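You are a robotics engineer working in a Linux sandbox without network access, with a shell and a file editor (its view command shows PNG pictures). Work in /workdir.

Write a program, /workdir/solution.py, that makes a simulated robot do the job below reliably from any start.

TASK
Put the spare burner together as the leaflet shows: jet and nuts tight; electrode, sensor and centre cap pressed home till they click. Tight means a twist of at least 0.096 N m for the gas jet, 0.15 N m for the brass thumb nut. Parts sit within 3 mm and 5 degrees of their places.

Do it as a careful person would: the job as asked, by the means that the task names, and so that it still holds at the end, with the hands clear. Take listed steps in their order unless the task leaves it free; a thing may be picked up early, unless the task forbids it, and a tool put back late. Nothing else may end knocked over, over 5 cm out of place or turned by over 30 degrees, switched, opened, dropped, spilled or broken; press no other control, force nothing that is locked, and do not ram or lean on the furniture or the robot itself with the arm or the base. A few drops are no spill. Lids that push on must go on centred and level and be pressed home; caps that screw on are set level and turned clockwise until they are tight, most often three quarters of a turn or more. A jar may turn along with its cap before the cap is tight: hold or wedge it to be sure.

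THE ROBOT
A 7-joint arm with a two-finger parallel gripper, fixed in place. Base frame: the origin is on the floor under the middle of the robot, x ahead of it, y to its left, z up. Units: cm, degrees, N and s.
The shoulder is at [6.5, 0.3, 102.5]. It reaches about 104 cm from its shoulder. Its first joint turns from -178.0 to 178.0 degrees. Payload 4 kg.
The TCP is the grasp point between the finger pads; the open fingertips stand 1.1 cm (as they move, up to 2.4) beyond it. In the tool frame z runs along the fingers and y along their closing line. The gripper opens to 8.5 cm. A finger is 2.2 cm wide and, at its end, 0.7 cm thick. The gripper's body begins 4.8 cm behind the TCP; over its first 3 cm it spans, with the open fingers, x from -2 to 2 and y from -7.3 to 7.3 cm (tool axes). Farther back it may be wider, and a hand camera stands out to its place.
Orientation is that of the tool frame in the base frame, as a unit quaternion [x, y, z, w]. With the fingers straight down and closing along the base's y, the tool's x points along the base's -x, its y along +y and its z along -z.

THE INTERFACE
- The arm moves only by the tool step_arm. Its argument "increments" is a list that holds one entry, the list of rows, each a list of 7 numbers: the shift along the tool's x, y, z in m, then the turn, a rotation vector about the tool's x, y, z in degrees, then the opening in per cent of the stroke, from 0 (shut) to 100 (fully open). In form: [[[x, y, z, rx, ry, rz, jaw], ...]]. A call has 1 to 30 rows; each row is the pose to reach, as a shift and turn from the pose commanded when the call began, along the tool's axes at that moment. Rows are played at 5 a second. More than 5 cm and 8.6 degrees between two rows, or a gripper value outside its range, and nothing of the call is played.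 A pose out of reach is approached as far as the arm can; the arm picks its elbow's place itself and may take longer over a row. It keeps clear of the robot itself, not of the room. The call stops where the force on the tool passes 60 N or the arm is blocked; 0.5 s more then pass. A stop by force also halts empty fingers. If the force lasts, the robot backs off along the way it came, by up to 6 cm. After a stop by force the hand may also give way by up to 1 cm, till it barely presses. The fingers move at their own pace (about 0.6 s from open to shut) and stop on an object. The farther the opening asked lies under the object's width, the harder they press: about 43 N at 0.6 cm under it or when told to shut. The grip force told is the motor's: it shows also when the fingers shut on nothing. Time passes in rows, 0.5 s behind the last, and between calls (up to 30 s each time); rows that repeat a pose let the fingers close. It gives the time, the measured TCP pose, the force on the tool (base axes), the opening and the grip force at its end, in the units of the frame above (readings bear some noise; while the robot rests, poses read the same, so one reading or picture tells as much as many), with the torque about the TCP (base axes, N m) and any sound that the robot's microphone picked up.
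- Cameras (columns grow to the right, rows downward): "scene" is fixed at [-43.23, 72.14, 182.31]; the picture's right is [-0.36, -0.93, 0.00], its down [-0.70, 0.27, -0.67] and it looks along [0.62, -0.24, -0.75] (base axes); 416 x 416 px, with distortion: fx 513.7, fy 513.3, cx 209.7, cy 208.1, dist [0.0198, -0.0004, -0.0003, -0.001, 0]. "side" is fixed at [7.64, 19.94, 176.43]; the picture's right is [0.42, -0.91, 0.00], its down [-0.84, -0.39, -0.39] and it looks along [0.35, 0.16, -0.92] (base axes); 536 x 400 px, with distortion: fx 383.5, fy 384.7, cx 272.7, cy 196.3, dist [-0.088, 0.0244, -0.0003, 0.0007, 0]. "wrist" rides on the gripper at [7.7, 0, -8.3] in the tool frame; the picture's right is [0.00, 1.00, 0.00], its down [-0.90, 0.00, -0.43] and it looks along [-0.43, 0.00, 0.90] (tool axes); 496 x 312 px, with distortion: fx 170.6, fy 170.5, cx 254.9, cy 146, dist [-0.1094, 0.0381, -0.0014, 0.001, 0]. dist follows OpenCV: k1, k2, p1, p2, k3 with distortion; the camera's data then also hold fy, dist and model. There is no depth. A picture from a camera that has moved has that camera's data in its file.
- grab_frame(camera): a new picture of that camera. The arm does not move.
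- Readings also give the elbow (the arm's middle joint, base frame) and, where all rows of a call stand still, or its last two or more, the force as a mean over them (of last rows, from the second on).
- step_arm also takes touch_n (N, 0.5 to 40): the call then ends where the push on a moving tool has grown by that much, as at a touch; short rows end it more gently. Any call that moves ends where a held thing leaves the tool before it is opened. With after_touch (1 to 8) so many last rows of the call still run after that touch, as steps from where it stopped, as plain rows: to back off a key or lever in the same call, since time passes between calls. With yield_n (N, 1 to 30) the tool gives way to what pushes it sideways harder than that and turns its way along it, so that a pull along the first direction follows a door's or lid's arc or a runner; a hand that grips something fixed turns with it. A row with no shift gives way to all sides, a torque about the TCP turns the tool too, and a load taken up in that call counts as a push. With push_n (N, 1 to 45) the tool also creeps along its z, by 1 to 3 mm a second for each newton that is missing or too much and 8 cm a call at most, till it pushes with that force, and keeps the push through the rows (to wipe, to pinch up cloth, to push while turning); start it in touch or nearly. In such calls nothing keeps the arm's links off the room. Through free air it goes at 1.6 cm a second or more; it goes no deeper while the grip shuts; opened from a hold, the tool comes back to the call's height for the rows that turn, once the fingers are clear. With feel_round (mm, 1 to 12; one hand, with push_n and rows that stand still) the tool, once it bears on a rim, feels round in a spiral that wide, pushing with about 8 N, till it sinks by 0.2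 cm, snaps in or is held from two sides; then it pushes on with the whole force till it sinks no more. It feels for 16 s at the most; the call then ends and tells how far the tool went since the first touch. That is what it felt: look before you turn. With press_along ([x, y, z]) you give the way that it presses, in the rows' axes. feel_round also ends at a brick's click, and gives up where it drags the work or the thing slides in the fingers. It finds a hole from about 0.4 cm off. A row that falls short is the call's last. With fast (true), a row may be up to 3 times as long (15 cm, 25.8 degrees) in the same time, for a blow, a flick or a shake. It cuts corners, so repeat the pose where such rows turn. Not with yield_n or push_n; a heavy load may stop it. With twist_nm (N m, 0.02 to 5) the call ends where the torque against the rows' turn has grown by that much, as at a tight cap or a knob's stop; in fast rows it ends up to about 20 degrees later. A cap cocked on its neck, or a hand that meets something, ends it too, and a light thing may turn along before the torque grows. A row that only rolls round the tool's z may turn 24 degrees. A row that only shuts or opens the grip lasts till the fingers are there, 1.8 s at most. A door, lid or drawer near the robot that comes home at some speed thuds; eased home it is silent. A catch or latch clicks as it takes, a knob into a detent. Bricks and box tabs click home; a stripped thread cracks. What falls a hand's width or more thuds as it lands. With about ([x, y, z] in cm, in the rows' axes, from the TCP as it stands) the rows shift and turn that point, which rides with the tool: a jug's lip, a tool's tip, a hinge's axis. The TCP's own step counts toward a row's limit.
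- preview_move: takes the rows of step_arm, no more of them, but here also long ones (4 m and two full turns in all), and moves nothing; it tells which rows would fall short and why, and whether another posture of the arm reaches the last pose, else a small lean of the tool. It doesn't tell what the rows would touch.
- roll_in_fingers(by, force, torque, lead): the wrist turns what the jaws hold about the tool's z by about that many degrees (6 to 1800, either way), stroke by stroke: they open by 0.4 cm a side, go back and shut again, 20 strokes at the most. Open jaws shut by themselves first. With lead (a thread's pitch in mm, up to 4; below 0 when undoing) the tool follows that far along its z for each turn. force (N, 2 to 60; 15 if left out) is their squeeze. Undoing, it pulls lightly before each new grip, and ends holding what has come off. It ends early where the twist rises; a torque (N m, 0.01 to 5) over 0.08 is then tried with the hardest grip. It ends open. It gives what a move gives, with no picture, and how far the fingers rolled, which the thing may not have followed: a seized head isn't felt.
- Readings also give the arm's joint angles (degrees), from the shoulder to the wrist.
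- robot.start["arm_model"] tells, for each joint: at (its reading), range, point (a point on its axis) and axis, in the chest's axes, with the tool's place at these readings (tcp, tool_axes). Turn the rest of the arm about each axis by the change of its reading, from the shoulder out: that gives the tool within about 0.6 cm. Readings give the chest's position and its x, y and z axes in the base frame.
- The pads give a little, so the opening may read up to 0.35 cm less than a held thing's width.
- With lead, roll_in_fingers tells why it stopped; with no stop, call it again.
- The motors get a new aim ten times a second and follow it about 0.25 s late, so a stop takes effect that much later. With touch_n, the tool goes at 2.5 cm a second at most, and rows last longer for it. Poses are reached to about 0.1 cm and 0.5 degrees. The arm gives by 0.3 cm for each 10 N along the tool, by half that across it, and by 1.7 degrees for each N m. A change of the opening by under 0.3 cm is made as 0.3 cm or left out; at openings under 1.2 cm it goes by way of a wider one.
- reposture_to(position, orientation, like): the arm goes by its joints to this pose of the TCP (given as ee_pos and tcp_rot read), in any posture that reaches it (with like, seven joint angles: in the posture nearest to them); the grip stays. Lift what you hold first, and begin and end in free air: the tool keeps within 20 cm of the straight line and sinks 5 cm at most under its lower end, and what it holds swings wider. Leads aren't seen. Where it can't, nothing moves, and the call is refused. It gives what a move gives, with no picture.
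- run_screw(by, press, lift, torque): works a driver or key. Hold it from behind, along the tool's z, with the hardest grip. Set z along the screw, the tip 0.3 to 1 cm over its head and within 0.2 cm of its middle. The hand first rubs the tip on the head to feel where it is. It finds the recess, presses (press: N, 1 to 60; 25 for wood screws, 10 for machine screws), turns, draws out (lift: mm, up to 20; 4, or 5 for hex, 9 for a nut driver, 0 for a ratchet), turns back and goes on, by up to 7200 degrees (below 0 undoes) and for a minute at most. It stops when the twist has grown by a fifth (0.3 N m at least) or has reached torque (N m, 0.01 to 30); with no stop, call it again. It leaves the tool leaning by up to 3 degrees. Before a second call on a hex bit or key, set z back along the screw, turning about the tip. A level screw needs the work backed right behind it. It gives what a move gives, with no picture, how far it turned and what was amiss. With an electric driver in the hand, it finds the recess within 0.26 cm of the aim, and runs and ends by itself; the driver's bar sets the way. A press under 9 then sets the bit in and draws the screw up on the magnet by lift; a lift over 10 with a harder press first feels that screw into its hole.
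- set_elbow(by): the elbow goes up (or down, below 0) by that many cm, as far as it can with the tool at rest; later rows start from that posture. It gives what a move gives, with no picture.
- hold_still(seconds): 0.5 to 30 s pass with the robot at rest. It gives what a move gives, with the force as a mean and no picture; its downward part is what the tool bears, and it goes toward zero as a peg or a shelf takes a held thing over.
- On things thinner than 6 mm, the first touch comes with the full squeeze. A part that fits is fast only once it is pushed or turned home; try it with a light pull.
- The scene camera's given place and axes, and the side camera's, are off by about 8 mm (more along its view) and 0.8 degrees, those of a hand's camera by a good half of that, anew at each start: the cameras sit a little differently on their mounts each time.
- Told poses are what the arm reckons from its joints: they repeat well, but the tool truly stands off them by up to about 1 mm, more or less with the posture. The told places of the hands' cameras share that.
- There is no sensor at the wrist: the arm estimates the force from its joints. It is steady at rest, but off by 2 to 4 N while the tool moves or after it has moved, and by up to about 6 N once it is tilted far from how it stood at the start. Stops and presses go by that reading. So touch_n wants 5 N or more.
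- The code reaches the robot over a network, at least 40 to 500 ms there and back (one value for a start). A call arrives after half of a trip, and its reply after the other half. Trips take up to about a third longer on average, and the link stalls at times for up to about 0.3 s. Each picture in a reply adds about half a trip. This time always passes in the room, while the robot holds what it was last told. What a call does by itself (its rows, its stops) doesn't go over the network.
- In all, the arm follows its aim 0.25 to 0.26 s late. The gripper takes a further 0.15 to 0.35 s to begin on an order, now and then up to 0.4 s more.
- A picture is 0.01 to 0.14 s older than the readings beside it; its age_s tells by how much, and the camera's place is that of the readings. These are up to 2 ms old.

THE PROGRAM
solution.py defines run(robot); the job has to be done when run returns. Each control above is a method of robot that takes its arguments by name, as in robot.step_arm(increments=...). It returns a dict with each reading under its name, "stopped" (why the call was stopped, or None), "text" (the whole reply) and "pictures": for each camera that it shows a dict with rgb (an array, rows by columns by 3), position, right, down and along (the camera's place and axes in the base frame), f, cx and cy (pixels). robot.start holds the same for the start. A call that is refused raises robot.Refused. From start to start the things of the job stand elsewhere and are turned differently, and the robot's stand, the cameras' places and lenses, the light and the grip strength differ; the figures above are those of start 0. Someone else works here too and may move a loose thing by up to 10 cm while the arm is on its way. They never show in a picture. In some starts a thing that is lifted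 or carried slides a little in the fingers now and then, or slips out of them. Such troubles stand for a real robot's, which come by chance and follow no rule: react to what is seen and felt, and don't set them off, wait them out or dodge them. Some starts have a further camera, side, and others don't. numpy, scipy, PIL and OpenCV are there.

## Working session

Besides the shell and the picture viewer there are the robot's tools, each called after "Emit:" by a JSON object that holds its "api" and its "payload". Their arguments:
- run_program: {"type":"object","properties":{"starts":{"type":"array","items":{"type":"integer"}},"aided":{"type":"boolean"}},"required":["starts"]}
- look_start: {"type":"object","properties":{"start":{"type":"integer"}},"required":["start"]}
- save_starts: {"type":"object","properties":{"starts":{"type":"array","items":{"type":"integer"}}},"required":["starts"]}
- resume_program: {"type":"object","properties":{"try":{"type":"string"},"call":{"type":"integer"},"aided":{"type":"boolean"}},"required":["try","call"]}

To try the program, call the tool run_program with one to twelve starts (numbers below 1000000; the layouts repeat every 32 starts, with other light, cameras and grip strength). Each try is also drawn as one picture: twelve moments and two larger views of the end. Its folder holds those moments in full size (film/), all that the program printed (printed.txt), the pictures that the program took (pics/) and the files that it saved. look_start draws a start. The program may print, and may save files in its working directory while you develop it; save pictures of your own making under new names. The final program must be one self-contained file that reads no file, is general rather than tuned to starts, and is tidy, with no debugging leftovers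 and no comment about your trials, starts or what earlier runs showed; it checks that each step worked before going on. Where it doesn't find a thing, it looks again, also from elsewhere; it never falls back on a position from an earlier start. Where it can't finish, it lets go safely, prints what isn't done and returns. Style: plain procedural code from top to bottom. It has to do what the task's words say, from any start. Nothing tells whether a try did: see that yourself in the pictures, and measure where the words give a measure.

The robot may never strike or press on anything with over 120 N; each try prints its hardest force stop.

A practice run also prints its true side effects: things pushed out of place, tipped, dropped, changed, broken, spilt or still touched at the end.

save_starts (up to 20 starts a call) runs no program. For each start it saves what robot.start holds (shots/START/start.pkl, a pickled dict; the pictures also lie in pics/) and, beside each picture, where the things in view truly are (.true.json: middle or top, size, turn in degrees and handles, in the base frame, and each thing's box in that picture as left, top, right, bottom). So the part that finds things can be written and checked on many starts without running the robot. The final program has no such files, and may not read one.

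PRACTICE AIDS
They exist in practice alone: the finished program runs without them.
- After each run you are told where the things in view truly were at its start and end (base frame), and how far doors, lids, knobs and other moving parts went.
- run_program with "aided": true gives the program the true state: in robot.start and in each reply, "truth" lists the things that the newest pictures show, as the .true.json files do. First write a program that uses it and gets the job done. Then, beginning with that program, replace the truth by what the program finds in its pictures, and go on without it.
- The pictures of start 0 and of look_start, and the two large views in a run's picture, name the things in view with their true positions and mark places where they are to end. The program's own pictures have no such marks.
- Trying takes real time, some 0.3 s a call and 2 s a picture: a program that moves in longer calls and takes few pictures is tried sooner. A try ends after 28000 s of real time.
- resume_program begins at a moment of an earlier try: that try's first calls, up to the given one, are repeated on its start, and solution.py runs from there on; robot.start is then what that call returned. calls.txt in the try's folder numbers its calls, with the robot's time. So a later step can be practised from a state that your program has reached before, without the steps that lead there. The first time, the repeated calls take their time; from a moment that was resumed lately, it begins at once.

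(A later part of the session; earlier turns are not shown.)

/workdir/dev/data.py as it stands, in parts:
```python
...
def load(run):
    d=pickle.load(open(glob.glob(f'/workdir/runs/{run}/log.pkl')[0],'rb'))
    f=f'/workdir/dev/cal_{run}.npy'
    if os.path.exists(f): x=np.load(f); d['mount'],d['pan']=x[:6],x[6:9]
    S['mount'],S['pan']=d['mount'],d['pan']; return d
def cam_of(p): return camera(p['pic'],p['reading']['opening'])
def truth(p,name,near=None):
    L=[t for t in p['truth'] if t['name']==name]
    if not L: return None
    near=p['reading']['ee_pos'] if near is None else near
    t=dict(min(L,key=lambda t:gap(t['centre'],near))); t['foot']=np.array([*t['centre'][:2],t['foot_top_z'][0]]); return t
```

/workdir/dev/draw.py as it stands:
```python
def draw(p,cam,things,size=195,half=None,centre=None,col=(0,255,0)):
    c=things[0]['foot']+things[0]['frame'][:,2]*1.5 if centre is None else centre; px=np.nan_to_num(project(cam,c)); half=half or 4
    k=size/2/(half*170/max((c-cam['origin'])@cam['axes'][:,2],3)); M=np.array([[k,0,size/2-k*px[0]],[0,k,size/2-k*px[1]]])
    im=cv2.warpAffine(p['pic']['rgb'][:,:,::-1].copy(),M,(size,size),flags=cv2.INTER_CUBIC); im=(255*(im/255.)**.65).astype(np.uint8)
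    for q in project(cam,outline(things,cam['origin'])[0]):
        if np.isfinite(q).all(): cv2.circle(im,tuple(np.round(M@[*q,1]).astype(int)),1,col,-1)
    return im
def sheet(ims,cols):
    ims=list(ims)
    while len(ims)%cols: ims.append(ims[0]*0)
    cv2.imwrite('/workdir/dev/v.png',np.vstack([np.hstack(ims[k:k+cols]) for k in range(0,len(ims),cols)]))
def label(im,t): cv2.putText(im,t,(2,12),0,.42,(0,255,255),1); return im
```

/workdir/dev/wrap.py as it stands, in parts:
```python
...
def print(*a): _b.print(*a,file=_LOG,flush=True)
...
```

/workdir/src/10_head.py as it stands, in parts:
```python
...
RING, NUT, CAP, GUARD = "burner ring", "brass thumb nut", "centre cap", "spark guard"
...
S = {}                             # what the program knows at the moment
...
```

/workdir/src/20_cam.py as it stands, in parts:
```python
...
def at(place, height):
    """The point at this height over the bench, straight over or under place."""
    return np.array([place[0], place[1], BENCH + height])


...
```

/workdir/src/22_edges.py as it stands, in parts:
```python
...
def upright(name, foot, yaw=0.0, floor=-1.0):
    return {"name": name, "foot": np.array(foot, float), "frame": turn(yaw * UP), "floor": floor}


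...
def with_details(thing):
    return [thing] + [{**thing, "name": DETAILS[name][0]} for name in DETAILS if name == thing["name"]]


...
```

Emit:
{"api": "run_program", "payload": {"starts": [80,81,82,83,84,85,86,87,88,89,90,91], "aided": true}}

```text
start 80: the program ran to its end; ended at 893 s after 439 calls; force stops 0; side effects: none; picture: runs/027_start80/film.png
truly, at the start (base frame, cm): air sleeve middle [39.6, 21.7, 75.4], turned 63.0 degrees; burner ring middle [19.1, 67.5, 75.5], turned 49.0 degrees; spark guard middle [40.7, 28.9, 77.1], turned -110.0 degrees; gas jet middle [29.7, 32.8, 74.9], turned 145.0 degrees; centre cap middle [55.9, 56.1, 74.7], turned -59.0 degrees; spark electrode middle [54.9, 47.4, 77.0], turned -52.0 degrees; flame sensor middle [58.3, 43.0, 77.1], turned -52.0 degrees; brass thumb nut middle [2.6, 57.2, 75.1], turned -58.0 degrees; brass thumb nut middle [14.7, 53.4, 75.1], turned 101.0 degrees
truly, at the end (base frame, cm): air sleeve middle [34.7, 53.4, 76.3], turned 64.0 degrees; burner ring middle [34.8, 53.4, 79.3], turned -45.0 degrees; spark guard middle [29.1, 47.9, 78.0], turned -126.0 degrees; gas jet middle [34.7, 53.4, 76.4], turned 135.0 degrees; centre cap middle [34.8, 53.4, 80.9], turned -29.0 degrees; spark electrode middle [29.2, 47.8, 78.0], turned -52.0 degrees; flame sensor middle [40.2, 58.9, 78.1], turned -53.0 degrees; brass thumb nut middle [40.5, 47.6, 79.2], turned -80.0 degrees; brass thumb nut middle [28.9, 59.2, 79.2], turned 83.0 degrees; burner pan middle [34.7, 53.4, 76.5], turned -45.0 degrees; probe holder middle [56.6, 45.2, 75.0], turned -52.0 degrees; burner leaflet middle [38.9, 83.0, 87.3], turned -45.0 degrees

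start 81: the program ran to its end; ended at 1009 s after 434 calls; force stops 0; side effects: none; picture: runs/027_start81/film.png
truly, at the start (base frame, cm): air sleeve middle [63.4, 28.4, 75.4], turned 11.0 degrees; burner ring middle [31.1, 59.6, 75.5], turned 50.0 degrees; spark guard middle [61.0, 22.4, 77.1], turned 87.0 degrees; gas jet middle [30.3, 39.4, 74.9], turned 172.0 degrees; centre cap middle [54.0, 20.5, 74.7], turned -119.0 degrees; spark electrode middle [67.2, 40.0, 77.0], turned -12.0 degrees; flame sensor middle [72.7, 38.8, 77.1], turned -12.0 degrees; brass thumb nut middle [24.8, 44.8, 75.1], turned -47.0 degrees; brass thumb nut middle [46.3, 29.0, 75.1], turned 44.0 degrees; burner pan middle [49.7, 48.4, 76.5], turned -45.0 degrees
truly, at the end (base frame, cm): air sleeve middle [49.7, 48.3, 76.3], turned 12.0 degrees; burner ring middle [49.6, 48.3, 79.3], turned -45.0 degrees; spark guard middle [44.2, 42.9, 78.0], turned 87.0 degrees; gas jet middle [49.7, 48.4, 76.4], turned 165.0 degrees; centre cap middle [49.6, 48.3, 80.9], turned -104.0 degrees; spark electrode middle [44.2, 42.8, 78.0], turned 3.0 degrees; flame sensor middle [55.2, 53.9, 78.1], turned 18.0 degrees; brass thumb nut middle [43.9, 54.1, 79.2], turned -45.0 degrees; brass thumb nut middle [55.5, 42.6, 79.2], turned -20.0 degrees; burner pan middle [49.7, 48.4, 76.5], turned -45.0 degrees; probe holder middle [69.9, 39.4, 75.0], turned -12.0 degrees; burner leaflet middle [53.9, 78.0, 87.3], turned -45.0 degrees

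start 82: the program ran to its end; ended at 1184 s after 651 calls; force stops 0; side effects: none; picture: runs/027_start82/film.png
truly, at the start (base frame, cm): air sleeve middle [60.1, 44.2, 75.4], turned -150.0 degrees; burner ring middle [25.4, 69.2, 75.5], turned 42.0 degrees; spark guard middle [52.9, 38.4, 77.1], turned -48.0 degrees; gas jet middle [34.4, 34.5, 74.9], turned -39.0 degrees; centre cap middle [41.1, 26.0, 74.7], turned 47.0 degrees; spark electrode middle [60.8, 56.0, 77.0], turned -47.0 degrees; flame sensor middle [64.6, 51.9, 77.1], turned -47.0 degrees; brass thumb nut middle [21.1, 49.0, 75.1], turned 47.0 degrees; brass thumb nut middle [28.9, 33.2, 75.1], turned -31.0 degrees; burner pan middle [39.7, 53.4, 76.5], turned -45.0 degrees
truly, at the end (base frame, cm): air sleeve middle [39.7, 53.3, 76.3], turned -105.0 degrees; burner ring middle [39.6, 53.4, 79.3], turned -45.0 degrees; spark guard middle [34.2, 47.9, 78.0], turned -17.0 degrees; gas jet middle [39.7, 53.4, 76.4], turned -45.0 degrees; centre cap middle [39.6, 53.4, 80.9], turned 91.0 degrees; spark electrode middle [34.2, 47.9, 78.0], turned -32.0 degrees; flame sensor middle [45.2, 58.9, 78.1], turned -47.0 degrees; brass thumb nut middle [33.8, 59.2, 79.2], turned 51.0 degrees; brass thumb nut middle [45.5, 47.6, 79.2], turned -177.0 degrees; burner pan middle [39.7, 53.4, 76.5], turned -45.0 degrees; probe holder middle [62.7, 54.0, 75.0], turned -48.0 degrees; burner leaflet middle [43.9, 83.0, 87.3], turned -45.0 degrees

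start 83: the program ran to its end; ended at 922 s after 451 calls; force stops 0; side effects: none; picture: runs/027_start83/film.png
truly, at the start (base frame, cm): air sleeve middle [44.9, -18.6, 75.4], turned -133.0 degrees; burner ring middle [49.7, 26.1, 75.5], turned 0.0 degrees; spark guard middle [41.3, -10.2, 77.1], turned -68.0 degrees; gas jet middle [51.5, -16.3, 74.9], turned -135.0 degrees; centre cap middle [33.7, -15.7, 74.7], turned 162.0 degrees; spark electrode middle [62.9, -10.9, 77.0], turned -89.0 degrees; flame sensor middle [63.0, -16.5, 77.1], turned -89.0 degrees; brass thumb nut middle [29.8, -2.3, 75.1], turned 127.0 degrees; brass thumb nut middle [27.1, 19.6, 75.1], turned -116.0 degrees; probe holder middle [63.0, -13.7, 75.0], turned -89.0 degrees; burner pan middle [48.2, 6.1, 76.5], turned -90.0 degrees
truly, at the end (base frame, cm): air sleeve middle [48.1, 6.2, 76.3], turned -148.0 degrees; burner ring middle [48.1, 6.1, 79.3], turned -90.0 degrees; spark guard middle [40.4, 6.2, 78.0], turned -68.0 degrees; gas jet middle [48.1, 6.1, 76.4], turned -134.0 degrees; centre cap middle [48.1, 6.1, 80.9], turned -108.0 degrees; spark electrode middle [40.3, 6.1, 78.0], turned -90.0 degrees; flame sensor middle [55.9, 6.1, 78.1], turned -121.0 degrees; brass thumb nut middle [48.2, 14.3, 79.2], turned 96.0 degrees; brass thumb nut middle [48.1, -2.1, 79.2], turned -146.0 degrees; burner pan middle [48.1, 6.1, 76.5], turned -90.0 degrees; probe holder middle [62.9, -13.7, 75.0], turned -89.0 degrees; burner leaflet middle [72.0, 24.1, 87.3], turned -90.0 degrees

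start 84: the program ran to its end; ended at 929 s after 471 calls; force stops 0; side effects: none; picture: runs/027_start84/film.png
truly, at the start (base frame, cm): air sleeve middle [50.1, 29.1, 75.4], turned -164.0 degrees; burner ring middle [28.7, 64.6, 75.5], turned 48.0 degrees; spark guard middle [44.4, 28.2, 77.1], turned 74.0 degrees; gas jet middle [24.0, 47.2, 74.9], turned 59.0 degrees; centre cap middle [42.6, 19.9, 74.7], turned 93.0 degrees; spark electrode middle [62.3, 38.3, 77.0], turned -10.0 degrees; flame sensor middle [67.8, 37.4, 77.1], turned -10.0 degrees; brass thumb nut middle [35.8, 28.2, 75.1], turned -107.0 degrees; brass thumb nut middle [50.0, 22.8, 75.1], turned 80.0 degrees; burner pan middle [44.7, 48.4, 76.5], turned -45.0 degrees
truly, at the end (base frame, cm): air sleeve middle [44.6, 48.4, 76.3], turned -179.0 degrees; burner ring middle [44.6, 48.3, 79.3], turned -45.0 degrees; spark guard middle [39.1, 42.9, 78.0], turned 59.0 degrees; gas jet middle [44.7, 48.4, 76.4], turned 60.0 degrees; centre cap middle [44.6, 48.3, 80.9], turned 138.0 degrees; spark electrode middle [39.1, 42.9, 78.0], turned -56.0 degrees; flame sensor middle [50.2, 53.9, 78.1], turned -10.0 degrees; brass thumb nut middle [38.9, 54.2, 79.2], turned -66.0 degrees; brass thumb nut middle [50.4, 42.5, 79.2], turned 78.0 degrees; burner pan middle [44.7, 48.4, 76.5], turned -45.0 degrees; probe holder middle [65.0, 37.8, 75.0], turned -9.0 degrees; burner leaflet middle [48.9, 78.0, 87.3], turned -45.0 degrees

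start 85: the program ran to its end; ended at 873 s after 435 calls; force stops 0; side effects: none; picture: runs/027_start85/film.png
truly, at the start (base frame, cm): air sleeve middle [42.8, 28.2, 75.4], turned -89.0 degrees; burner ring middle [21.6, 69.0, 75.5], turned 43.0 degrees; spark guard middle [56.1, 39.6, 77.1], turned -108.0 degrees; gas jet middle [45.2, 33.8, 74.9], turned -44.0 degrees; centre cap middle [29.6, 27.7, 74.7], turned 53.0 degrees; spark electrode middle [53.7, 49.5, 77.0], turned -11.0 degrees; flame sensor middle [59.2, 48.4, 77.1], turned -11.0 degrees; brass thumb nut middle [9.3, 50.1, 75.1], turned 34.0 degrees; brass thumb nut middle [16.6, 45.4, 75.1], turned -157.0 degrees; burner pan middle [34.7, 53.4, 76.5], turned -45.0 degrees; probe holder middle [56.5, 49.0, 75.0], turned -11.0 degrees
truly, at the end (base frame, cm): air sleeve middle [34.8, 53.4, 76.3], turned -88.0 degrees; burner ring middle [34.8, 53.3, 79.3], turned -44.0 degrees; spark guard middle [29.3, 47.9, 78.0], turned -137.0 degrees; gas jet middle [34.8, 53.4, 76.4], turned -46.0 degrees; centre cap middle [34.8, 53.3, 80.9], turned 143.0 degrees; spark electrode middle [29.3, 47.8, 78.0], turned 5.0 degrees; flame sensor middle [40.3, 58.9, 78.1], turned 16.0 degrees; brass thumb nut middle [40.6, 47.6, 79.2], turned 21.0 degrees; brass thumb nut middle [29.0, 59.1, 79.2], turned -171.0 degrees; burner pan middle [34.8, 53.4, 76.5], turned -45.0 degrees; probe holder middle [56.5, 48.9, 75.0], turned -11.0 degrees; burner leaflet middle [39.4, 79.7, 87.3], turned -51.0 degrees

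start 86: the program ran to its end; ended at 1277 s after 562 calls; force stops 0; side effects: none; picture: runs/027_start86/film.png
truly, at the start (base frame, cm): air sleeve middle [30.6, 33.3, 75.4], turned -158.0 degrees; burner ring middle [15.3, 65.5, 75.5], turned 9.0 degrees; spark guard middle [51.5, 34.6, 77.1], turned -27.0 degrees; gas jet middle [36.3, 27.2, 74.9], turned -41.0 degrees; centre cap middle [38.4, 33.7, 74.7], turned 110.0 degrees; spark electrode middle [55.9, 52.2, 77.0], turned -61.0 degrees; flame sensor middle [58.6, 47.3, 77.1], turned -61.0 degrees; brass thumb nut middle [11.0, 51.4, 75.1], turned -95.0 degrees; brass thumb nut middle [15.7, 49.5, 75.1], turned 40.0 degrees
truly, at the end (base frame, cm): air sleeve middle [34.8, 53.4, 76.3], turned -158.0 degrees; burner ring middle [34.7, 53.3, 79.3], turned -45.0 degrees; spark guard middle [29.3, 47.9, 78.0], turned -27.0 degrees; gas jet middle [34.8, 53.4, 76.4], turned -165.0 degrees; centre cap middle [34.7, 53.3, 80.9], turned 125.0 degrees; spark electrode middle [29.3, 47.9, 78.0], turned -57.0 degrees; flame sensor middle [40.3, 58.9, 78.1], turned -61.0 degrees; brass thumb nut middle [40.6, 47.6, 79.2], turned -120.0 degrees; brass thumb nut middle [29.0, 59.2, 79.2], turned 9.0 degrees; burner pan middle [34.8, 53.4, 76.5], turned -45.0 degrees; probe holder middle [57.1, 49.8, 75.0], turned -60.0 degrees; burner leaflet middle [38.9, 83.0, 87.3], turned -45.0 degrees

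start 87: the program ran to its end; ended at 1020 s after 435 calls; force stops 0; side effects: none; picture: runs/027_start87/film.png
truly, at the start (base frame, cm): air sleeve middle [65.9, -18.2, 75.4], turned -6.0 degrees; burner ring middle [49.7, 27.5, 75.5], turned 1.0 degrees; spark guard middle [38.9, -21.2, 77.1], turned -19.0 degrees; gas jet middle [32.4, -6.8, 74.9], turned 138.0 degrees; centre cap middle [31.4, -14.9, 74.7], turned 124.0 degrees; spark electrode middle [56.7, -10.6, 77.0], turned -90.0 degrees; flame sensor middle [56.7, -16.2, 77.1], turned -90.0 degrees; brass thumb nut middle [36.5, 36.7, 75.1], turned 96.0 degrees; brass thumb nut middle [30.4, 23.3, 75.1], turned 37.0 degrees; burner leaflet middle [71.9, 23.1, 87.3], turned -96.0 degrees; burner pan middle [48.2, 6.1, 76.5], turned -90.0 degrees; lamp board middle [40.2, 53.6, 74.8], turned -90.0 degrees; pink filter middle [54.7, 53.6, 74.6], turned -90.0 degrees
truly, at the end (base frame, cm): air sleeve middle [48.2, 6.0, 76.3], turned -37.0 degrees; burner ring middle [48.1, 6.0, 79.3], turned -90.0 degrees; spark guard middle [40.4, 6.0, 78.0], turned -19.0 degrees; gas jet middle [48.1, 6.1, 76.4], turned 135.0 degrees; centre cap middle [48.1, 6.0, 80.9], turned 139.0 degrees; spark electrode middle [40.3, 6.1, 78.0], turned -105.0 degrees; flame sensor middle [55.9, 6.0, 78.1], turned -91.0 degrees; brass thumb nut middle [48.1, -2.1, 79.2], turned 51.0 degrees; brass thumb nut middle [48.2, 14.3, 79.2], turned 21.0 degrees; burner pan middle [48.1, 6.1, 76.5], turned -90.0 degrees; probe holder middle [56.7, -13.4, 75.0], turned -90.0 degrees; burner leaflet middle [71.9, 23.1, 87.3], turned -96.0 degrees

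start 88: the program ran to its end; ended at 1134 s after 590 calls; force stops 0; side effects: none; picture: runs/027_start88/film.png
truly, at the start (base frame, cm): air sleeve middle [52.2, 41.9, 75.4], turned 125.0 degrees; burner ring middle [11.8, 68.8, 75.5], turned 17.0 degrees; spark guard middle [42.4, 44.7, 77.1], turned -70.0 degrees; gas jet middle [25.3, 31.3, 74.9], turned -42.0 degrees; centre cap middle [35.2, 32.3, 74.7], turned 64.0 degrees; spark electrode middle [49.3, 52.6, 77.0], turned -34.0 degrees; flame sensor middle [53.9, 49.5, 77.1], turned -34.0 degrees; brass thumb nut middle [4.3, 48.8, 75.1], turned 155.0 degrees; brass thumb nut middle [20.0, 35.0, 75.1], turned -44.0 degrees; burner pan middle [29.7, 53.4, 76.5], turned -45.0 degrees; probe holder middle [51.6, 51.0, 75.0], turned -34.0 degrees
truly, at the end (base frame, cm): air sleeve middle [29.8, 53.4, 76.3], turned 125.0 degrees; burner ring middle [29.8, 53.4, 79.3], turned -45.0 degrees; spark guard middle [24.2, 47.8, 78.0], turned -85.0 degrees; gas jet middle [29.8, 53.4, 76.4], turned -45.0 degrees; centre cap middle [29.8, 53.4, 80.9], turned 65.0 degrees; spark electrode middle [24.3, 47.9, 78.0], turned -5.0 degrees; flame sensor middle [35.3, 59.0, 78.1], turned -11.0 degrees; brass thumb nut middle [24.0, 59.2, 79.2], turned 128.0 degrees; brass thumb nut middle [35.6, 47.6, 79.2], turned -66.0 degrees; burner pan middle [29.8, 53.4, 76.5], turned -45.0 degrees; probe holder middle [51.6, 51.0, 75.0], turned -34.0 degrees; burner leaflet middle [33.9, 83.0, 87.3], turned -45.0 degrees

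start 89: the program ran to its end; ended at 1065 s after 496 calls; force stops 0; side effects: none; picture: runs/027_start89/film.png
truly, at the start (base frame, cm): air sleeve middle [54.7, 36.8, 75.4], turned 29.0 degrees; burner ring middle [21.6, 63.6, 75.5], turned 45.0 degrees; spark guard middle [33.7, 32.7, 77.1], turned -45.0 degrees; gas jet middle [35.3, 27.3, 74.9], turned -125.0 degrees; centre cap middle [35.2, 20.6, 74.7], turned -9.0 degrees; spark electrode middle [57.1, 49.4, 77.0], turned -54.0 degrees; flame sensor middle [60.4, 44.8, 77.1], turned -54.0 degrees; brass thumb nut middle [4.8, 58.9, 75.1], turned 142.0 degrees; brass thumb nut middle [14.3, 36.9, 75.1], turned -59.0 degrees; burner pan middle [34.7, 48.4, 76.5], turned -45.0 degrees; probe holder middle [58.7, 47.1, 75.0], turned -54.0 degrees
truly, at the end (base frame, cm): air sleeve middle [34.8, 48.4, 76.3], turned 31.0 degrees; burner ring middle [34.8, 48.4, 79.3], turned -45.0 degrees; spark guard middle [29.3, 42.8, 78.0], turned -75.0 degrees; gas jet middle [34.7, 48.4, 76.4], turned -120.0 degrees; centre cap middle [34.8, 48.4, 80.9], turned -10.0 degrees; flame sensor middle [40.2, 53.9, 78.1], turned -86.0 degrees; brass thumb nut middle [40.5, 42.6, 79.2], turned 143.0 degrees; brass thumb nut middle [28.9, 54.2, 79.2], turned -68.0 degrees; burner pan middle [34.7, 48.4, 76.5], turned -45.0 degrees; probe holder middle [58.7, 47.1, 75.0], turned -54.0 degrees; burner leaflet middle [37.8, 77.8, 87.3], turned -43.0 degrees

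start 90: the program ran to its end; ended at 1204 s after 508 calls; force stops 0; side effects: none; picture: runs/027_start90/film.png
truly, at the start (base frame, cm): air sleeve middle [34.3, 25.5, 75.4], turned 2.0 degrees; burner ring middle [26.6, 63.6, 75.5], turned 45.0 degrees; spark guard middle [46.9, 17.0, 77.1], turned -112.0 degrees; gas jet middle [13.6, 48.5, 74.9], turned 168.0 degrees; centre cap middle [49.4, 28.0, 74.7], turned 133.0 degrees; spark electrode middle [58.4, 43.0, 77.0], turned -52.0 degrees; flame sensor middle [61.9, 38.6, 77.1], turned -52.0 degrees; brass thumb nut middle [20.9, 45.4, 75.1], turned -22.0 degrees; brass thumb nut middle [39.5, 22.2, 75.1], turned 103.0 degrees; burner pan middle [39.7, 48.4, 76.5], turned -45.0 degrees
truly, at the end (base frame, cm): air sleeve middle [39.7, 48.3, 76.3], turned 2.0 degrees; burner ring middle [39.7, 48.4, 79.3], turned -45.0 degrees; spark guard middle [34.2, 42.9, 78.0], turned -112.0 degrees; gas jet middle [39.7, 48.4, 76.4], turned 135.0 degrees; centre cap middle [39.7, 48.4, 80.9], turned 148.0 degrees; spark electrode middle [34.2, 42.9, 78.0], turned -53.0 degrees; flame sensor middle [45.2, 53.9, 78.1], turned -62.0 degrees; brass thumb nut middle [33.9, 54.2, 79.2], turned -24.0 degrees; brass thumb nut middle [45.5, 42.6, 79.2], turned 74.0 degrees; burner pan middle [39.7, 48.4, 76.5], turned -45.0 degrees; probe holder middle [60.0, 40.8, 75.0], turned -50.0 degrees; burner leaflet middle [44.1, 75.1, 87.3], turned -48.0 degrees

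start 91: the program ran to its end; ended at 927 s after 443 calls; force stops 0; side effects: none; picture: runs/027_start91/film.png
truly, at the start (base frame, cm): air sleeve middle [46.9, 30.6, 75.4], turned 132.0 degrees; burner ring middle [21.6, 68.7, 75.5], turned 43.0 degrees; spark guard middle [63.1, 54.5, 77.1], turned -91.0 degrees; gas jet middle [14.9, 46.1, 74.9], turned 147.0 degrees; centre cap middle [36.6, 29.6, 74.7], turned -116.0 degrees; spark electrode middle [54.7, 49.3, 77.0], turned -70.0 degrees; flame sensor middle [56.5, 44.0, 77.1], turned -70.0 degrees; brass thumb nut middle [30.3, 32.9, 75.1], turned 170.0 degrees; brass thumb nut middle [0.3, 59.7, 75.1], turned 37.0 degrees
truly, at the end (base frame, cm): air sleeve middle [34.8, 53.4, 76.3], turned 133.0 degrees; burner ring middle [34.8, 53.4, 79.3], turned -45.0 degrees; spark guard middle [29.3, 47.9, 78.0], turned -91.0 degrees; gas jet middle [34.8, 53.4, 76.4], turned 134.0 degrees; centre cap middle [34.8, 53.4, 80.9], turned -41.0 degrees; spark electrode middle [29.3, 47.8, 78.0], turned -70.0 degrees; flame sensor middle [40.3, 58.9, 78.1], turned -71.0 degrees; brass thumb nut middle [29.0, 59.2, 79.2], turned -155.0 degrees; brass thumb nut middle [40.6, 47.6, 79.2], turned 8.0 degrees; burner pan middle [34.8, 53.4, 76.5], turned -45.0 degrees; probe holder middle [55.5, 46.7, 75.0], turned -70.0 degrees; burner leaflet middle [39.6, 80.5, 87.3], turned -50.0 degrees
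```

```bash
cd /workdir && python3 dev/s.py 027 | sed 's/ lean[^ ]*//g' | cut -c1-700; cat dev/h.py; cat dev/mk.py; cat dev/drop.py; cat dev/build.py
```

```text
027_start80 tall |jet S f2 |sleeve f2 |electrode f2 p1 |sensor f2 p1 |ring f2 |nut f1 |nut f1 |cap f2 p1 |guard f2 OK 892.7
027_start81 tall |jet S f1 |sleeve f2 |electrode f2 p1 |sensor f2 p1 |ring f2 |nut f1 |nut f1 |cap f2 p1 |guard f2 OK 1009.3
027_start82 tall |jet S f1 |sleeve f2 |electrode f2 p1 |sensor f2 p1 |ring SLIP carry_over! S f2 |nut f1 |nut SLIP carry_over! S rest180 noplace set_down rest90 noplace set_down rest0 f3 |cap f2 p1 |guard f2 OK 1183.5
027_start83 tall |jet S f1 |sleeve f2 |electrode f2 p1 |sensor f2 p2 |ring f2 |nut f1 |nut f1 |cap f2 p1 |guard f2 OK 922.2
027_start84 tall |jet S f1 |sleeve f2 |electrode f2 p1 |sensor f2 p1 |ring f2 |nut f1 |nut f1 |cap f3 p1 |guard f2 OK 928.9
027_start85 tall |jet S f2 |sleeve f2 |electrode f2 p1 |sensor f2 p1 |ring f2 |nut f1 |nut f1 |cap f2 p1 |guard f2 OK 873.1
027_start86 tall |jet S SLIP carry_over! S rest132 noplace set_down rest0 f2 |sleeve f2 |electrode f2 p1 |sensor f2 p1 |ring f2 |nut f1 |nut f1 |cap f2 p1 |guard f2 OK 1276.8
027_start87 tall |jet S f2 |sleeve f2 |electrode f2 p1 |sensor f2 p1 |ring f2 |nut f1 |nut f1 |cap f2 p1 |guard f2 OK 1019.6
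027_start88 tall |jet S f3 |sleeve f2 |electrode f2 p1 |sensor f2 p2 |ring f2 |nut SLIP carry_over! rest0 f1 |nut S rest0 f1 |cap f3 p1 |guard f2 OK 1133.6
027_start89 tall |jet S f1 |sleeve pick_up! S f2 |electrode f2 p1 |sensor f2 p2 |ring f2 |nut f1 |nut f1 |cap f2 p1 |guard f2 OK 1064.4
027_start90 tall |jet S f1 |sleeve f2 |electrode f2 p1 |sensor f2 p2 |ring f2 |nut f1 |nut f1 |cap SLIP carry_over! S f2 p1 |guard f2 OK 1203.5
027_start91 tall |jet S f1 |sleeve f2 |electrode f2 p1 |sensor f2 p1 |ring f2 |nut f1 |nut f1 |cap f2 p1 |guard f2 OK 927.2
import sys,time; sys.path.insert(0,'/workdir/dev'); from lib import *; exec(core()); exec(open('/workdir/dev/data.py').read()); exec(open('/workdir/dev/draw.py').read())
np.set_printoptions(suppress=True,linewidth=200,precision=2)
# python3 dev/mk.py run picidx mainfile : solution.py resumes with the state at that picture
import sys,pickle,base64,zlib; sys.path.insert(0,'/workdir/dev'); from lib import *
run,i,main=sys.argv[1],int(sys.argv[2]),sys.argv[3]
p=pickle.load(open(f'/workdir/runs/{run}/log.pkl','rb'))['pics'][i]
s=core(89)+f'''
import pickle,base64,zlib
def restore(robot):
    S.update(pickle.loads(zlib.decompress(base64.b64decode({base64.b64encode(zlib.compress(pickle.dumps(p['state'])))!r}))))
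    S.update(robot=robot,reading=robot.start)
    for k,v in FRESH().items(): S.setdefault(k,v)
def FRESH(): return dict(dome=on_pan(*DOME),hub=np.zeros(2))
'''+open(f'/workdir/dev/{main}.py').read()+open('/workdir/dev/wrap.py').read()
open('/workdir/solution.py','w').write(s); compile(s,'s','exec')
print('resume',run,'call',p['n']-1,p['tag'],[x[0] for x in p['state']['done']])

ATTEMPTS=8
_dropped=[]; _carry=carry_over; _carry_out=carry_out; _P={}; _run0=run
def screw_tight(step): return True,1.0
def run(robot):
    r=np.random.default_rng(int(robot.start['pictures']['scene']['rgb'].astype(np.int64).sum()))
    _P.update(rng=r,plan=[r.choice([JET,SLEEVE]),r.choice([ELECTRODE,SENSOR]),NUT,GUARD]); print('>> PLAN',_P['plan'])
    _run0(robot)
def carry_over(pose):
    name,r=S['held']['name'],_P['rng']
    if name not in _dropped:
        _dropped.append(name)
        move(S['pose'][:3]+2*UP,pace=1.0); move(at(S['pose'],10.5),pace=3); kind='straight'
        if r.random()<0.5:
            kind='wall'; p=S['pan'][:2]+unit(S['pose'][:2]-S['pan'][:2])*r.uniform(12.5,13.5); h=heading_of(p-S['pan'][:2])+90; h=outward(p)+wrap(h-outward(p),180)
            move(within_reach(np.array([*at(p,11),h,0])),pace=2.5); move([*at(S['pose'],7.5+2*(name==GUARD)),h,30])
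        set_fingers(PARTS[name]['width']+0.5); set_fingers(0)
        print('>> FORCED DROP',name,kind,S['pose'])
        return holding()
    return _carry(pose)
def carry_out(step):
    if step[0] not in _P['plan'] or step[0] in _dropped: return
    global STEPS
    STEPS=S['done']+[step]+[s for s in STEPS if s not in S['done'] and s!=step]
    try: _carry_out(step)
    except GiveUp as e:
        print('Stopped',e)
        if holding(): set_down()
import sys; sys.path.insert(0,'/workdir/dev'); from lib import *
a=sys.argv[1:]
s=core(89 if any('main' in x for x in a) else 99)
for f in a: s+=open('/workdir/dev/'+f+'.py').read()
open('/workdir/solution.py','w').write(s); compile(s,'s','exec')
```

```bash
cd /workdir && cat dev/lib.py dev/data.py dev/draw.py; awk '/^== .*ring/,/^== .*nut/' runs/026_start66/log.txt | grep -v "look_from\|travel \|set_elbow" | cut -c1-260 | sed -n 90,140p
```

```text
import glob,os
def core(upto=99):
    return ''.join(open(f).read() for f in sorted(glob.glob('/workdir/src/*.py')) if int(os.path.basename(f)[:2])<=upto)
import pickle,glob,os
def load(run):
    d=pickle.load(open(glob.glob(f'/workdir/runs/{run}/log.pkl')[0],'rb'))
    f=f'/workdir/dev/cal_{run}.npy'
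    if os.path.exists(f): x=np.load(f); d['mount'],d['pan']=x[:6],x[6:9]
    S['mount'],S['pan']=d['mount'],d['pan']; return d
def cam_of(p): return camera(p['pic'],p['reading']['opening'])
def truth(p,name,near=None):
    L=[t for t in p['truth'] if t['name']==name]
    if not L: return None
    near=p['reading']['ee_pos'] if near is None else near
    t=dict(min(L,key=lambda t:gap(t['centre'],near))); t['foot']=np.array([*t['centre'][:2],t['foot_top_z'][0]]); return t
def draw(p,cam,things,size=195,half=None,centre=None,col=(0,255,0)):
    c=things[0]['foot']+things[0]['frame'][:,2]*1.5 if centre is None else centre; px=np.nan_to_num(project(cam,c)); half=half or 4
    k=size/2/(half*170/max((c-cam['origin'])@cam['axes'][:,2],3)); M=np.array([[k,0,size/2-k*px[0]],[0,k,size/2-k*px[1]]])
    im=cv2.warpAffine(p['pic']['rgb'][:,:,::-1].copy(),M,(size,size),flags=cv2.INTER_CUBIC); im=(255*(im/255.)**.65).astype(np.uint8)
    for q in project(cam,outline(things,cam['origin'])[0]):
        if np.isfinite(q).all(): cv2.circle(im,tuple(np.round(M@[*q,1]).astype(int)),1,col,-1)
    return im
def sheet(ims,cols):
    ims=list(ims)
    while len(ims)%cols: ims.append(ims[0]*0)
    cv2.imwrite('/workdir/dev/v.png',np.vstack([np.hstack(ims[k:k+cols]) for k in range(0,len(ims),cols)]))
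def label(im,t): cv2.putText(im,t,(2,12),0,.42,(0,255,255),1); return im
     burner ring@[28.73 47.91 74.  ] ax[0. 0. 1.] yaw0.0 s0.38 TRUE [28.6, 47.9, 76.6] yaw 20.0 tilt 13
>> choose_grip  -> [[28.73 47.91 77.83 60.    0.  ], 0.41] 
  #492 pic[100] pick_up
>> choose_grip  -> [[28.7  47.71 77.83 64.99  0.  ], 0.51] 
>> support burner ring 1 0.48
  #495 pic[101] pick_up
>> support burner ring 1 0.37
  #496 descend t=840.7 p=[28.67, 47.7, 77.85] h=65.0 F=[1.1, 1.4, 1.6] o=5.12 g=0.1 q3,7=6,5 
  #497 set_fingers t=842.5 p=[28.61, 47.96, 78.09] h=65.3 F=[0.4, 1.3, 2.0] o=3.92 g=31.0 q3,7=7,7 
>> close_on  -> True 
>> pick_up [burner ring@[28.71 47.7  74.  ] ax[0. 0. 1.] yaw19.9 s0.38] -> True TRUE [28.6, 48.0, 76.7] yaw 16.0 tilt 13
>> choose_placing  -> [[40.02 38.36 81.85  0.47  0.  ], 0.24] 
  #498 carry_over t=844.1 p=[28.69, 47.63, 79.77] h=64.9 F=[2.3, 0.2, -3.9] o=3.92 g=31.3 q3,7=7,6 
>> carry_over  -> True 
  #503 pic[102] put_on
>> note_slide  -> None burner ring@[39.99 38.41 81.96] ax[ 0.01 -0.    1.  ] yaw-46.7 mid [40.01 38.4  83.51] TRUE [40.1, 38.4, 84.2] yaw -46.0 tilt 12
>> blank_out  -> None burner ring@[39.99 38.41 81.96] ax[ 0.01 -0.    1.  ] yaw-46.7 mid [40.01 38.4  83.51] TRUE [40.1, 38.4, 84.2] yaw -46.0 tilt 12
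>> support pan 1 0.56
>> pan_has_moved  -> False [39.8  38.35 45.06]
>> choose_placing  -> [[39.77 38.39 81.65  2.26  0.  ], 0.13] 
>> carry_over  -> True 
  #506 descend t=856.7 p=[39.81, 38.37, 83.71] h=2.1 F=[0.1, 0.1, -2.5] o=3.6 g=31.9 q3,7=14,-37 
  #507 lower_onto t=857.8 p=[39.82, 38.37, 83.75] h=2.5 F=[0.3, 0.2, -3.7] o=3.6 g=31.0 q3,7=14,-36 
  #508 sink t=858.9 p=[39.7, 38.42, 83.54] h=2.5 F=[0.1, 1.4, -2.5] o=3.6 g=31.7 q3,7=14,-36 
  #509 sink t=860.0 p=[39.84, 38.37, 83.46] h=2.5 F=[-0.2, 1.2, -2.5] o=3.6 g=31.4 q3,7=14,-36 
  #510 sink t=861.1 p=[39.7, 38.43, 83.26] h=2.5 F=[1.7, 0.8, -3.0] o=3.6 g=31.4 q3,7=14,-36 
  #511 sink t=862.2 p=[39.82, 38.38, 83.21] h=2.5 F=[0.4, 1.4, -3.2] o=3.6 g=31.2 q3,7=14,-36 
  #512 sink t=863.2 p=[39.8, 38.44, 83.0] h=2.5 F=[1.5, 1.1, -2.9] o=3.6 g=31.3 q3,7=14,-36 
  #513 sink t=864.3 p=[39.76, 38.32, 82.93] h=2.6 F=[1.7, 0.9, -2.6] o=3.6 g=31.4 q3,7=14,-36 
  #514 sink t=865.5 p=[39.79, 38.41, 82.67] h=2.5 F=[2.7, -1.4, -3.1] o=3.6 g=30.6 q3,7=14,-36 
  #515 sink t=866.6 p=[39.77, 38.4, 82.62] h=2.6 F=[3.3, -0.5, -2.7] o=3.6 g=30.9 q3,7=14,-36 
  #516 sink t=867.8 p=[39.79, 38.38, 82.45] h=2.6 F=[3.2, 0.3, -3.2] o=3.6 g=31.2 q3,7=14,-36 
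  #517 sink t=868.8 p=[39.79, 38.38, 82.28] h=2.6 F=[4.8, -0.7, -2.8] o=3.6 g=31.2 q3,7=14,-36 
>> sink [[0.03 0.05 3.89], [39.8  38.35 78.5 ], 5] -> [39.84 38.33 78.39] 
  #518 sink t=869.9 p=[39.79, 38.38, 82.23] h=2.6 F=[4.2, -0.6, -2.7] o=3.6 g=30.8 q3,7=14,-36 
  #519 sink t=871.0 p=[39.77, 38.39, 82.04] h=2.6 F=[3.7, -0.9, -1.9] o=3.6 g=30.9 q3,7=14,-36 
  #520 sink t=872.0 p=[39.76, 38.38, 81.94] h=2.6 F=[4.3, -1.0, -1.7] o=3.6 g=31.1 q3,7=14,-36 
  #521 sink t=873.1 p=[39.76, 38.42, 81.82] h=2.5 F=[3.8, -0.7, -1.6] o=3.6 g=31.6 q3,7=14,-36 
  #522 sink t=874.2 p=[39.74, 38.42, 81.71] h=2.5 F=[2.0, -0.4, -0.6] o=3.6 g=31.5 q3,7=14,-36 
  #523 sink t=875.4 p=[39.76, 38.45, 81.59] h=2.4 F=[0.0, 0.1, 0.0] o=3.6 g=31.4 q3,7=14,-36 
>> sink [[0.03 0.05 3.89], [39.84 38.33 77.76], 6] -> [39.81 38.39 77.7 ] 
>> lower_onto  -> 3.70 
>> feel_into_place  -> True 
  #524 set_fingers t=877.2 p=[39.77, 38.45, 81.51] h=2.4 F=[0.3, 0.7, 0.5] o=5.12 g=0.2 q3,7=14,-36 
  #525 let_go t=878.7 p=[39.77, 38.38, 84.27] h=2.4 F=[1.1, 0.3, -1.6] o=5.12 g=0.0 q3,7=14,-37 
  #526 pic[103] seen_on_place<make_fast
>> support burner ring 1 0.73
>> seen_on_place [[burner ring, 0, 0]] -> burner ring@[39.8  38.35 77.76] ax[0. 0. 1.] yaw135.1 TRUE [39.7, 38.3, 79.3] yaw -45.0 tilt 0
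>> make_fast  -> True 
>> carry_out  -> None 
== ('brass thumb nut', 0, 8.2)
```

```bash
cd /workdir && cat > dev/t.py <<'E'
exec(open('/workdir/dev/h.py').read())
d=load('026_start66'); P=d['pics']
ims=[]
for i in (58,59,72,73,86,87,100,101):
    p=P[i]; S.update(p['state']); cam=cam_of(p); t=truth(p,RING); print(i,t)
    th=upright(RING,at(t['centre'],0),t['yaw'])
    ims.append(label(draw(p,cam,with_details(th),size=330,half=12),str(i)))
sheet(ims,4)
E
python3 dev/t.py
```

```text
58 {'name': 'burner ring', 'centre': [29.4, 47.8, 77.2], 'size': [18.8, 11.7, 3.1], 'yaw': 21.0, 'tilt': 20, 'foot_top_z': [72.5, 81.9], 'foot': array([29.4, 47.8, 72.5])}
59 {'name': 'burner ring', 'centre': [29.4, 47.8, 77.2], 'size': [18.8, 11.7, 3.1], 'yaw': 21.0, 'tilt': 20, 'foot_top_z': [72.5, 81.9], 'foot': array([29.4, 47.8, 72.5])}
72 {'name': 'burner ring', 'centre': [29.3, 47.4, 77.2], 'size': [18.8, 11.7, 3.1], 'yaw': 20.0, 'tilt': 20, 'foot_top_z': [72.5, 81.9], 'foot': array([29.3, 47.4, 72.5])}
73 {'name': 'burner ring', 'centre': [29.3, 47.4, 77.2], 'size': [18.8, 11.7, 3.1], 'yaw': 20.0, 'tilt': 20, 'foot_top_z': [72.5, 81.9], 'foot': array([29.3, 47.4, 72.5])}
86 {'name': 'burner ring', 'centre': [29.0, 47.1, 77.2], 'size': [18.8, 11.7, 3.1], 'yaw': 22.0, 'tilt': 20, 'foot_top_z': [72.5, 81.9], 'foot': array([29. , 47.1, 72.5])}
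87 {'name': 'burner ring', 'centre': [29.0, 47.1, 77.2], 'size': [18.8, 11.7, 3.1], 'yaw': 22.0, 'tilt': 20, 'foot_top_z': [72.5, 81.9], 'foot': array([29. , 47.1, 72.5])}
100 {'name': 'burner ring', 'centre': [28.6, 47.9, 76.6], 'size': [18.8, 11.7, 3.1], 'yaw': 20.0, 'tilt': 13, 'foot_top_z': [73.0, 80.3], 'foot': array([28.6, 47.9, 73. ])}
101 {'name': 'burner ring', 'centre': [28.6, 47.9, 76.6], 'size': [18.8, 11.7, 3.1], 'yaw': 20.0, 'tilt': 13, 'foot_top_z': [73.0, 80.3], 'foot': array([28.6, 47.9, 73. ])}
```

View /workdir/dev/v.png

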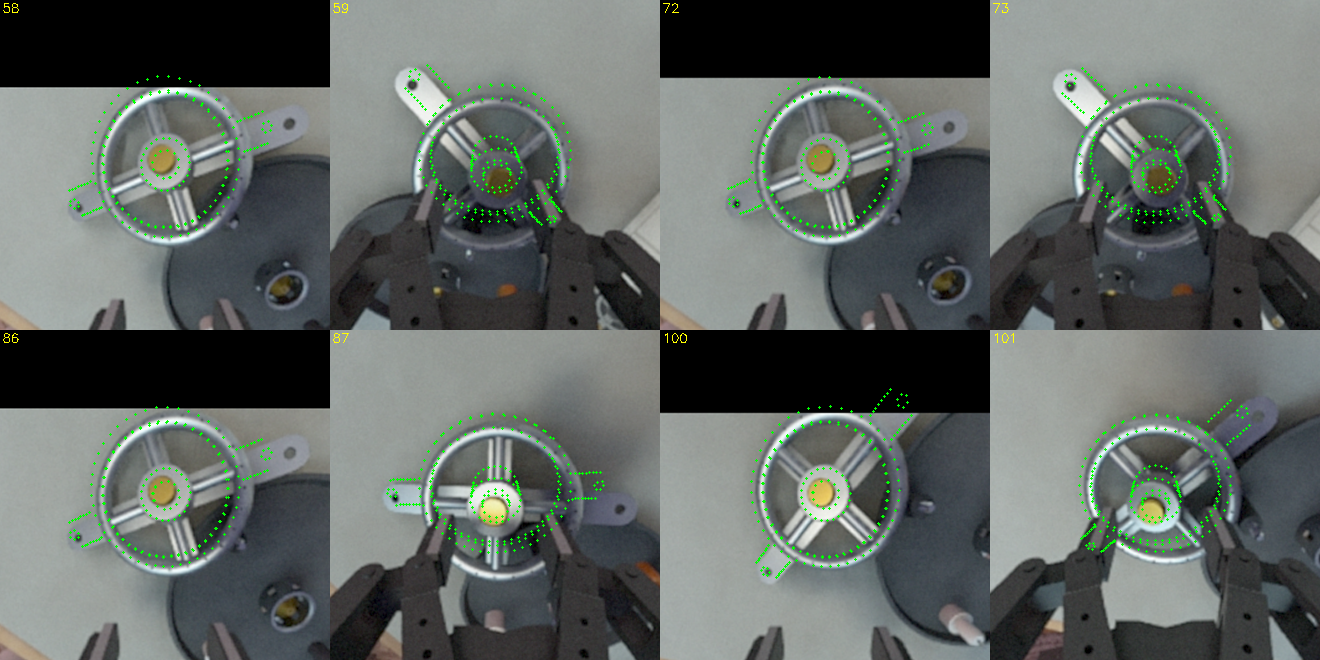

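View /workdir/runs/027_start87/film.png

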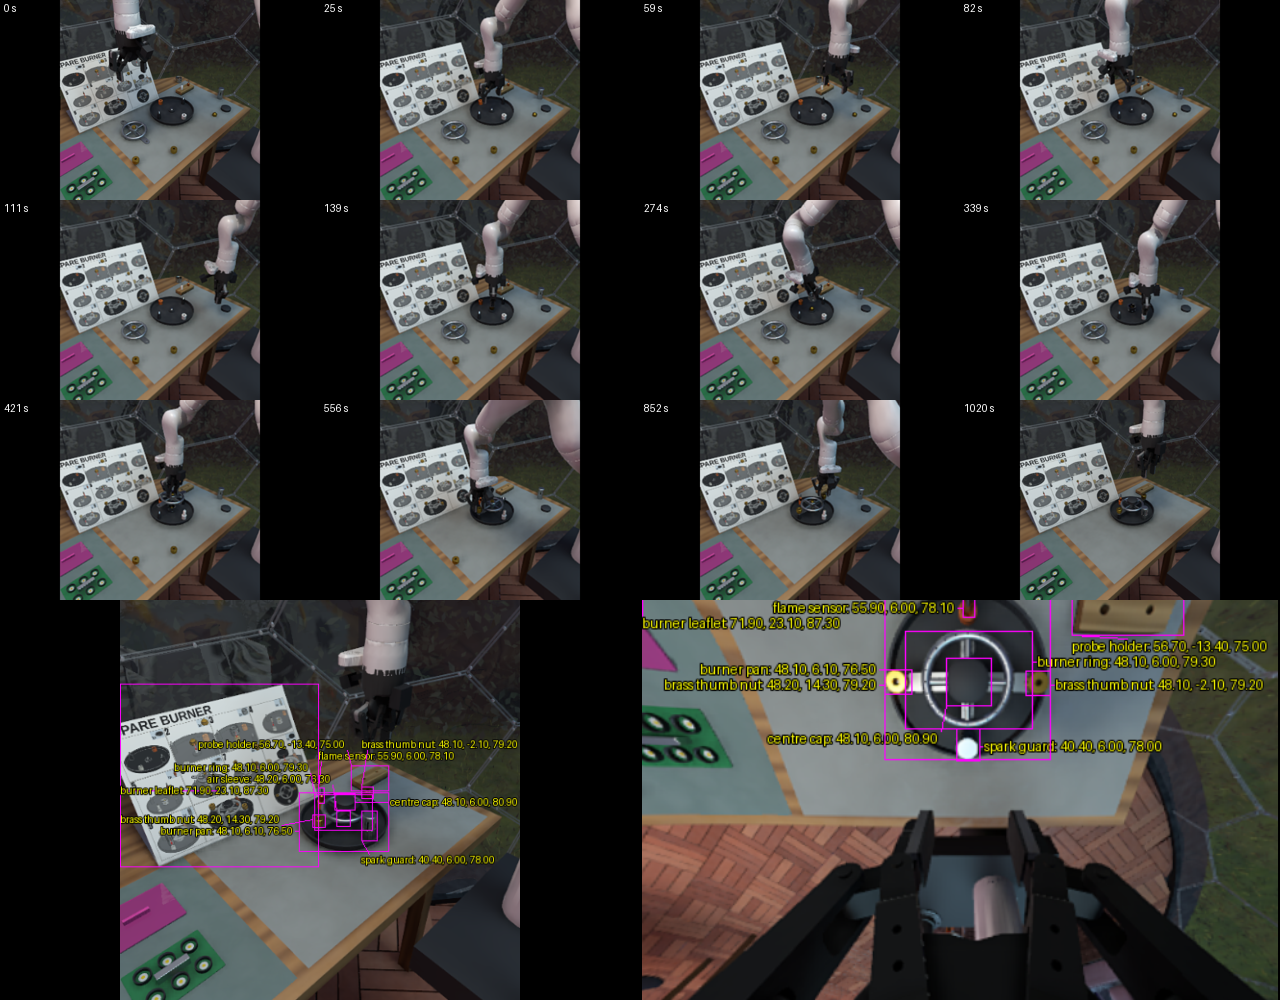

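```bash
cd /workdir && ls dev dev/old pics start0 start0/pics | head -120; ls runs | head -20
```

```text
dev:
R.pkl
ba.py
base.py
build.py
cal1.py
cal3.npy
cal_016_start0.npy
cal_016_start1.npy
cal_016_start10.npy
cal_016_start11.npy
cal_016_start12.npy
cal_016_start2.npy
cal_016_start4.npy
cal_016_start5.npy
cal_016_start6.npy
cal_016_start7.npy
cal_016_start8.npy
cal_016_start9.npy
cal_017_start2.npy
cal_017_start3.npy
cal_018_start1.npy
cal_018_start10.npy
cal_018_start13.npy
cal_018_start14.npy
cal_018_start15.npy
cal_018_start16.npy
cal_018_start17.npy
cal_018_start18.npy
cal_018_start19.npy
cal_018_start28.npy
cal_018_start31.npy
cal_018_start9.npy
cases.py
data.py
draw.py
drop.py
ed.py
fails.py
feas.py
geo.py
h.py
layouts.pkl
layouts32.pkl
lib.py
m_feel.py
m_feel2.py
m_scene0.png
m_scene1.png
m_side0.png
m_side1.png
main_aided.py
main_data.py
main_data2.py
mk.py
mont.py
old
p.sh
prof.py
rh.py
s.py
seen.py
sheet.py
slides.py
t.py
t2.py
t3.py
t_cal.py
t_pan.py
tr.py
v.png
vol.npz
wrap.py
zoom.py

dev/old:
10_head.py
20_cam.py
22_edges.py
25_arm.py
30_pan.py
src_018
src_022

pics:

start0:
pics

start0/pics:
000_scene.json
000_scene.png
000_side.json
000_side.png
000_wrist.json
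000_wrist.png
002_start1
004_start3
005_start3
006_start3
007_start3
008_start3
009_start3
010_start3
011_start3
012_start3
013_start3
014_start3
015_start0
015_start5
016_start0
016_start1
016_start10
016_start11
016_start12
016_start2
```

```bash
cd /workdir && ls runs/002_start1/pics runs/004_start3/pics | head -60; cat runs/002_start1/solution.py | tail -40
```

```text
runs/002_start1/pics:
000_scene.json
000_scene.png
000_side.json
000_side.png
000_wrist.json
000_wrist.png

runs/004_start3/pics:
000_scene.json
000_scene.png
000_side.json
000_side.png
000_wrist.json
000_wrist.png
004_wrist.json
004_wrist.png
006_wrist.json
006_wrist.pngcat: runs/002_start1/solution.py: No such file or directory
```

```bash
cd /workdir && python3 -c "
import cv2,numpy as np
a=[cv2.resize(cv2.imread(f'runs/004_start3/pics/00{i}_wrist.png'),None,fx=2.6,fy=2.6,interpolation=cv2.INTER_CUBIC) for i in (4,6)]
cv2.imwrite('dev/v.png',np.vstack(a))"; ls runs/005_start3/pics runs/006_start3/pics | head -60
```

```text
runs/005_start3/pics:
000_scene.json
000_scene.png
000_side.json
000_side.png
000_wrist.json
000_wrist.png
005_wrist.json
005_wrist.png
008_wrist.json
008_wrist.png
011_wrist.json
011_wrist.png
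013_wrist.json
013_wrist.png
016_wrist.json
016_wrist.png
019_wrist.json
019_wrist.png
021_wrist.json
021_wrist.png
024_wrist.json
024_wrist.png
027_wrist.json
027_wrist.png

runs/006_start3/pics:
000_scene.json
000_scene.png
000_side.json
000_side.png
000_wrist.json
000_wrist.png
004_wrist.json
004_wrist.png
006_wrist.json
006_wrist.png
008_wrist.json
008_wrist.png
011_wrist.json
011_wrist.png
013_wrist.json
013_wrist.png
016_wrist.json
016_wrist.png
018_wrist.json
018_wrist.png
020_wrist.json
020_wrist.png
023_wrist.json
023_wrist.png
025_wrist.json
025_wrist.png
027_wrist.json
027_wrist.png
030_wrist.json
030_wrist.png
032_wrist.json
032_wrist.png
034_wrist.json
```

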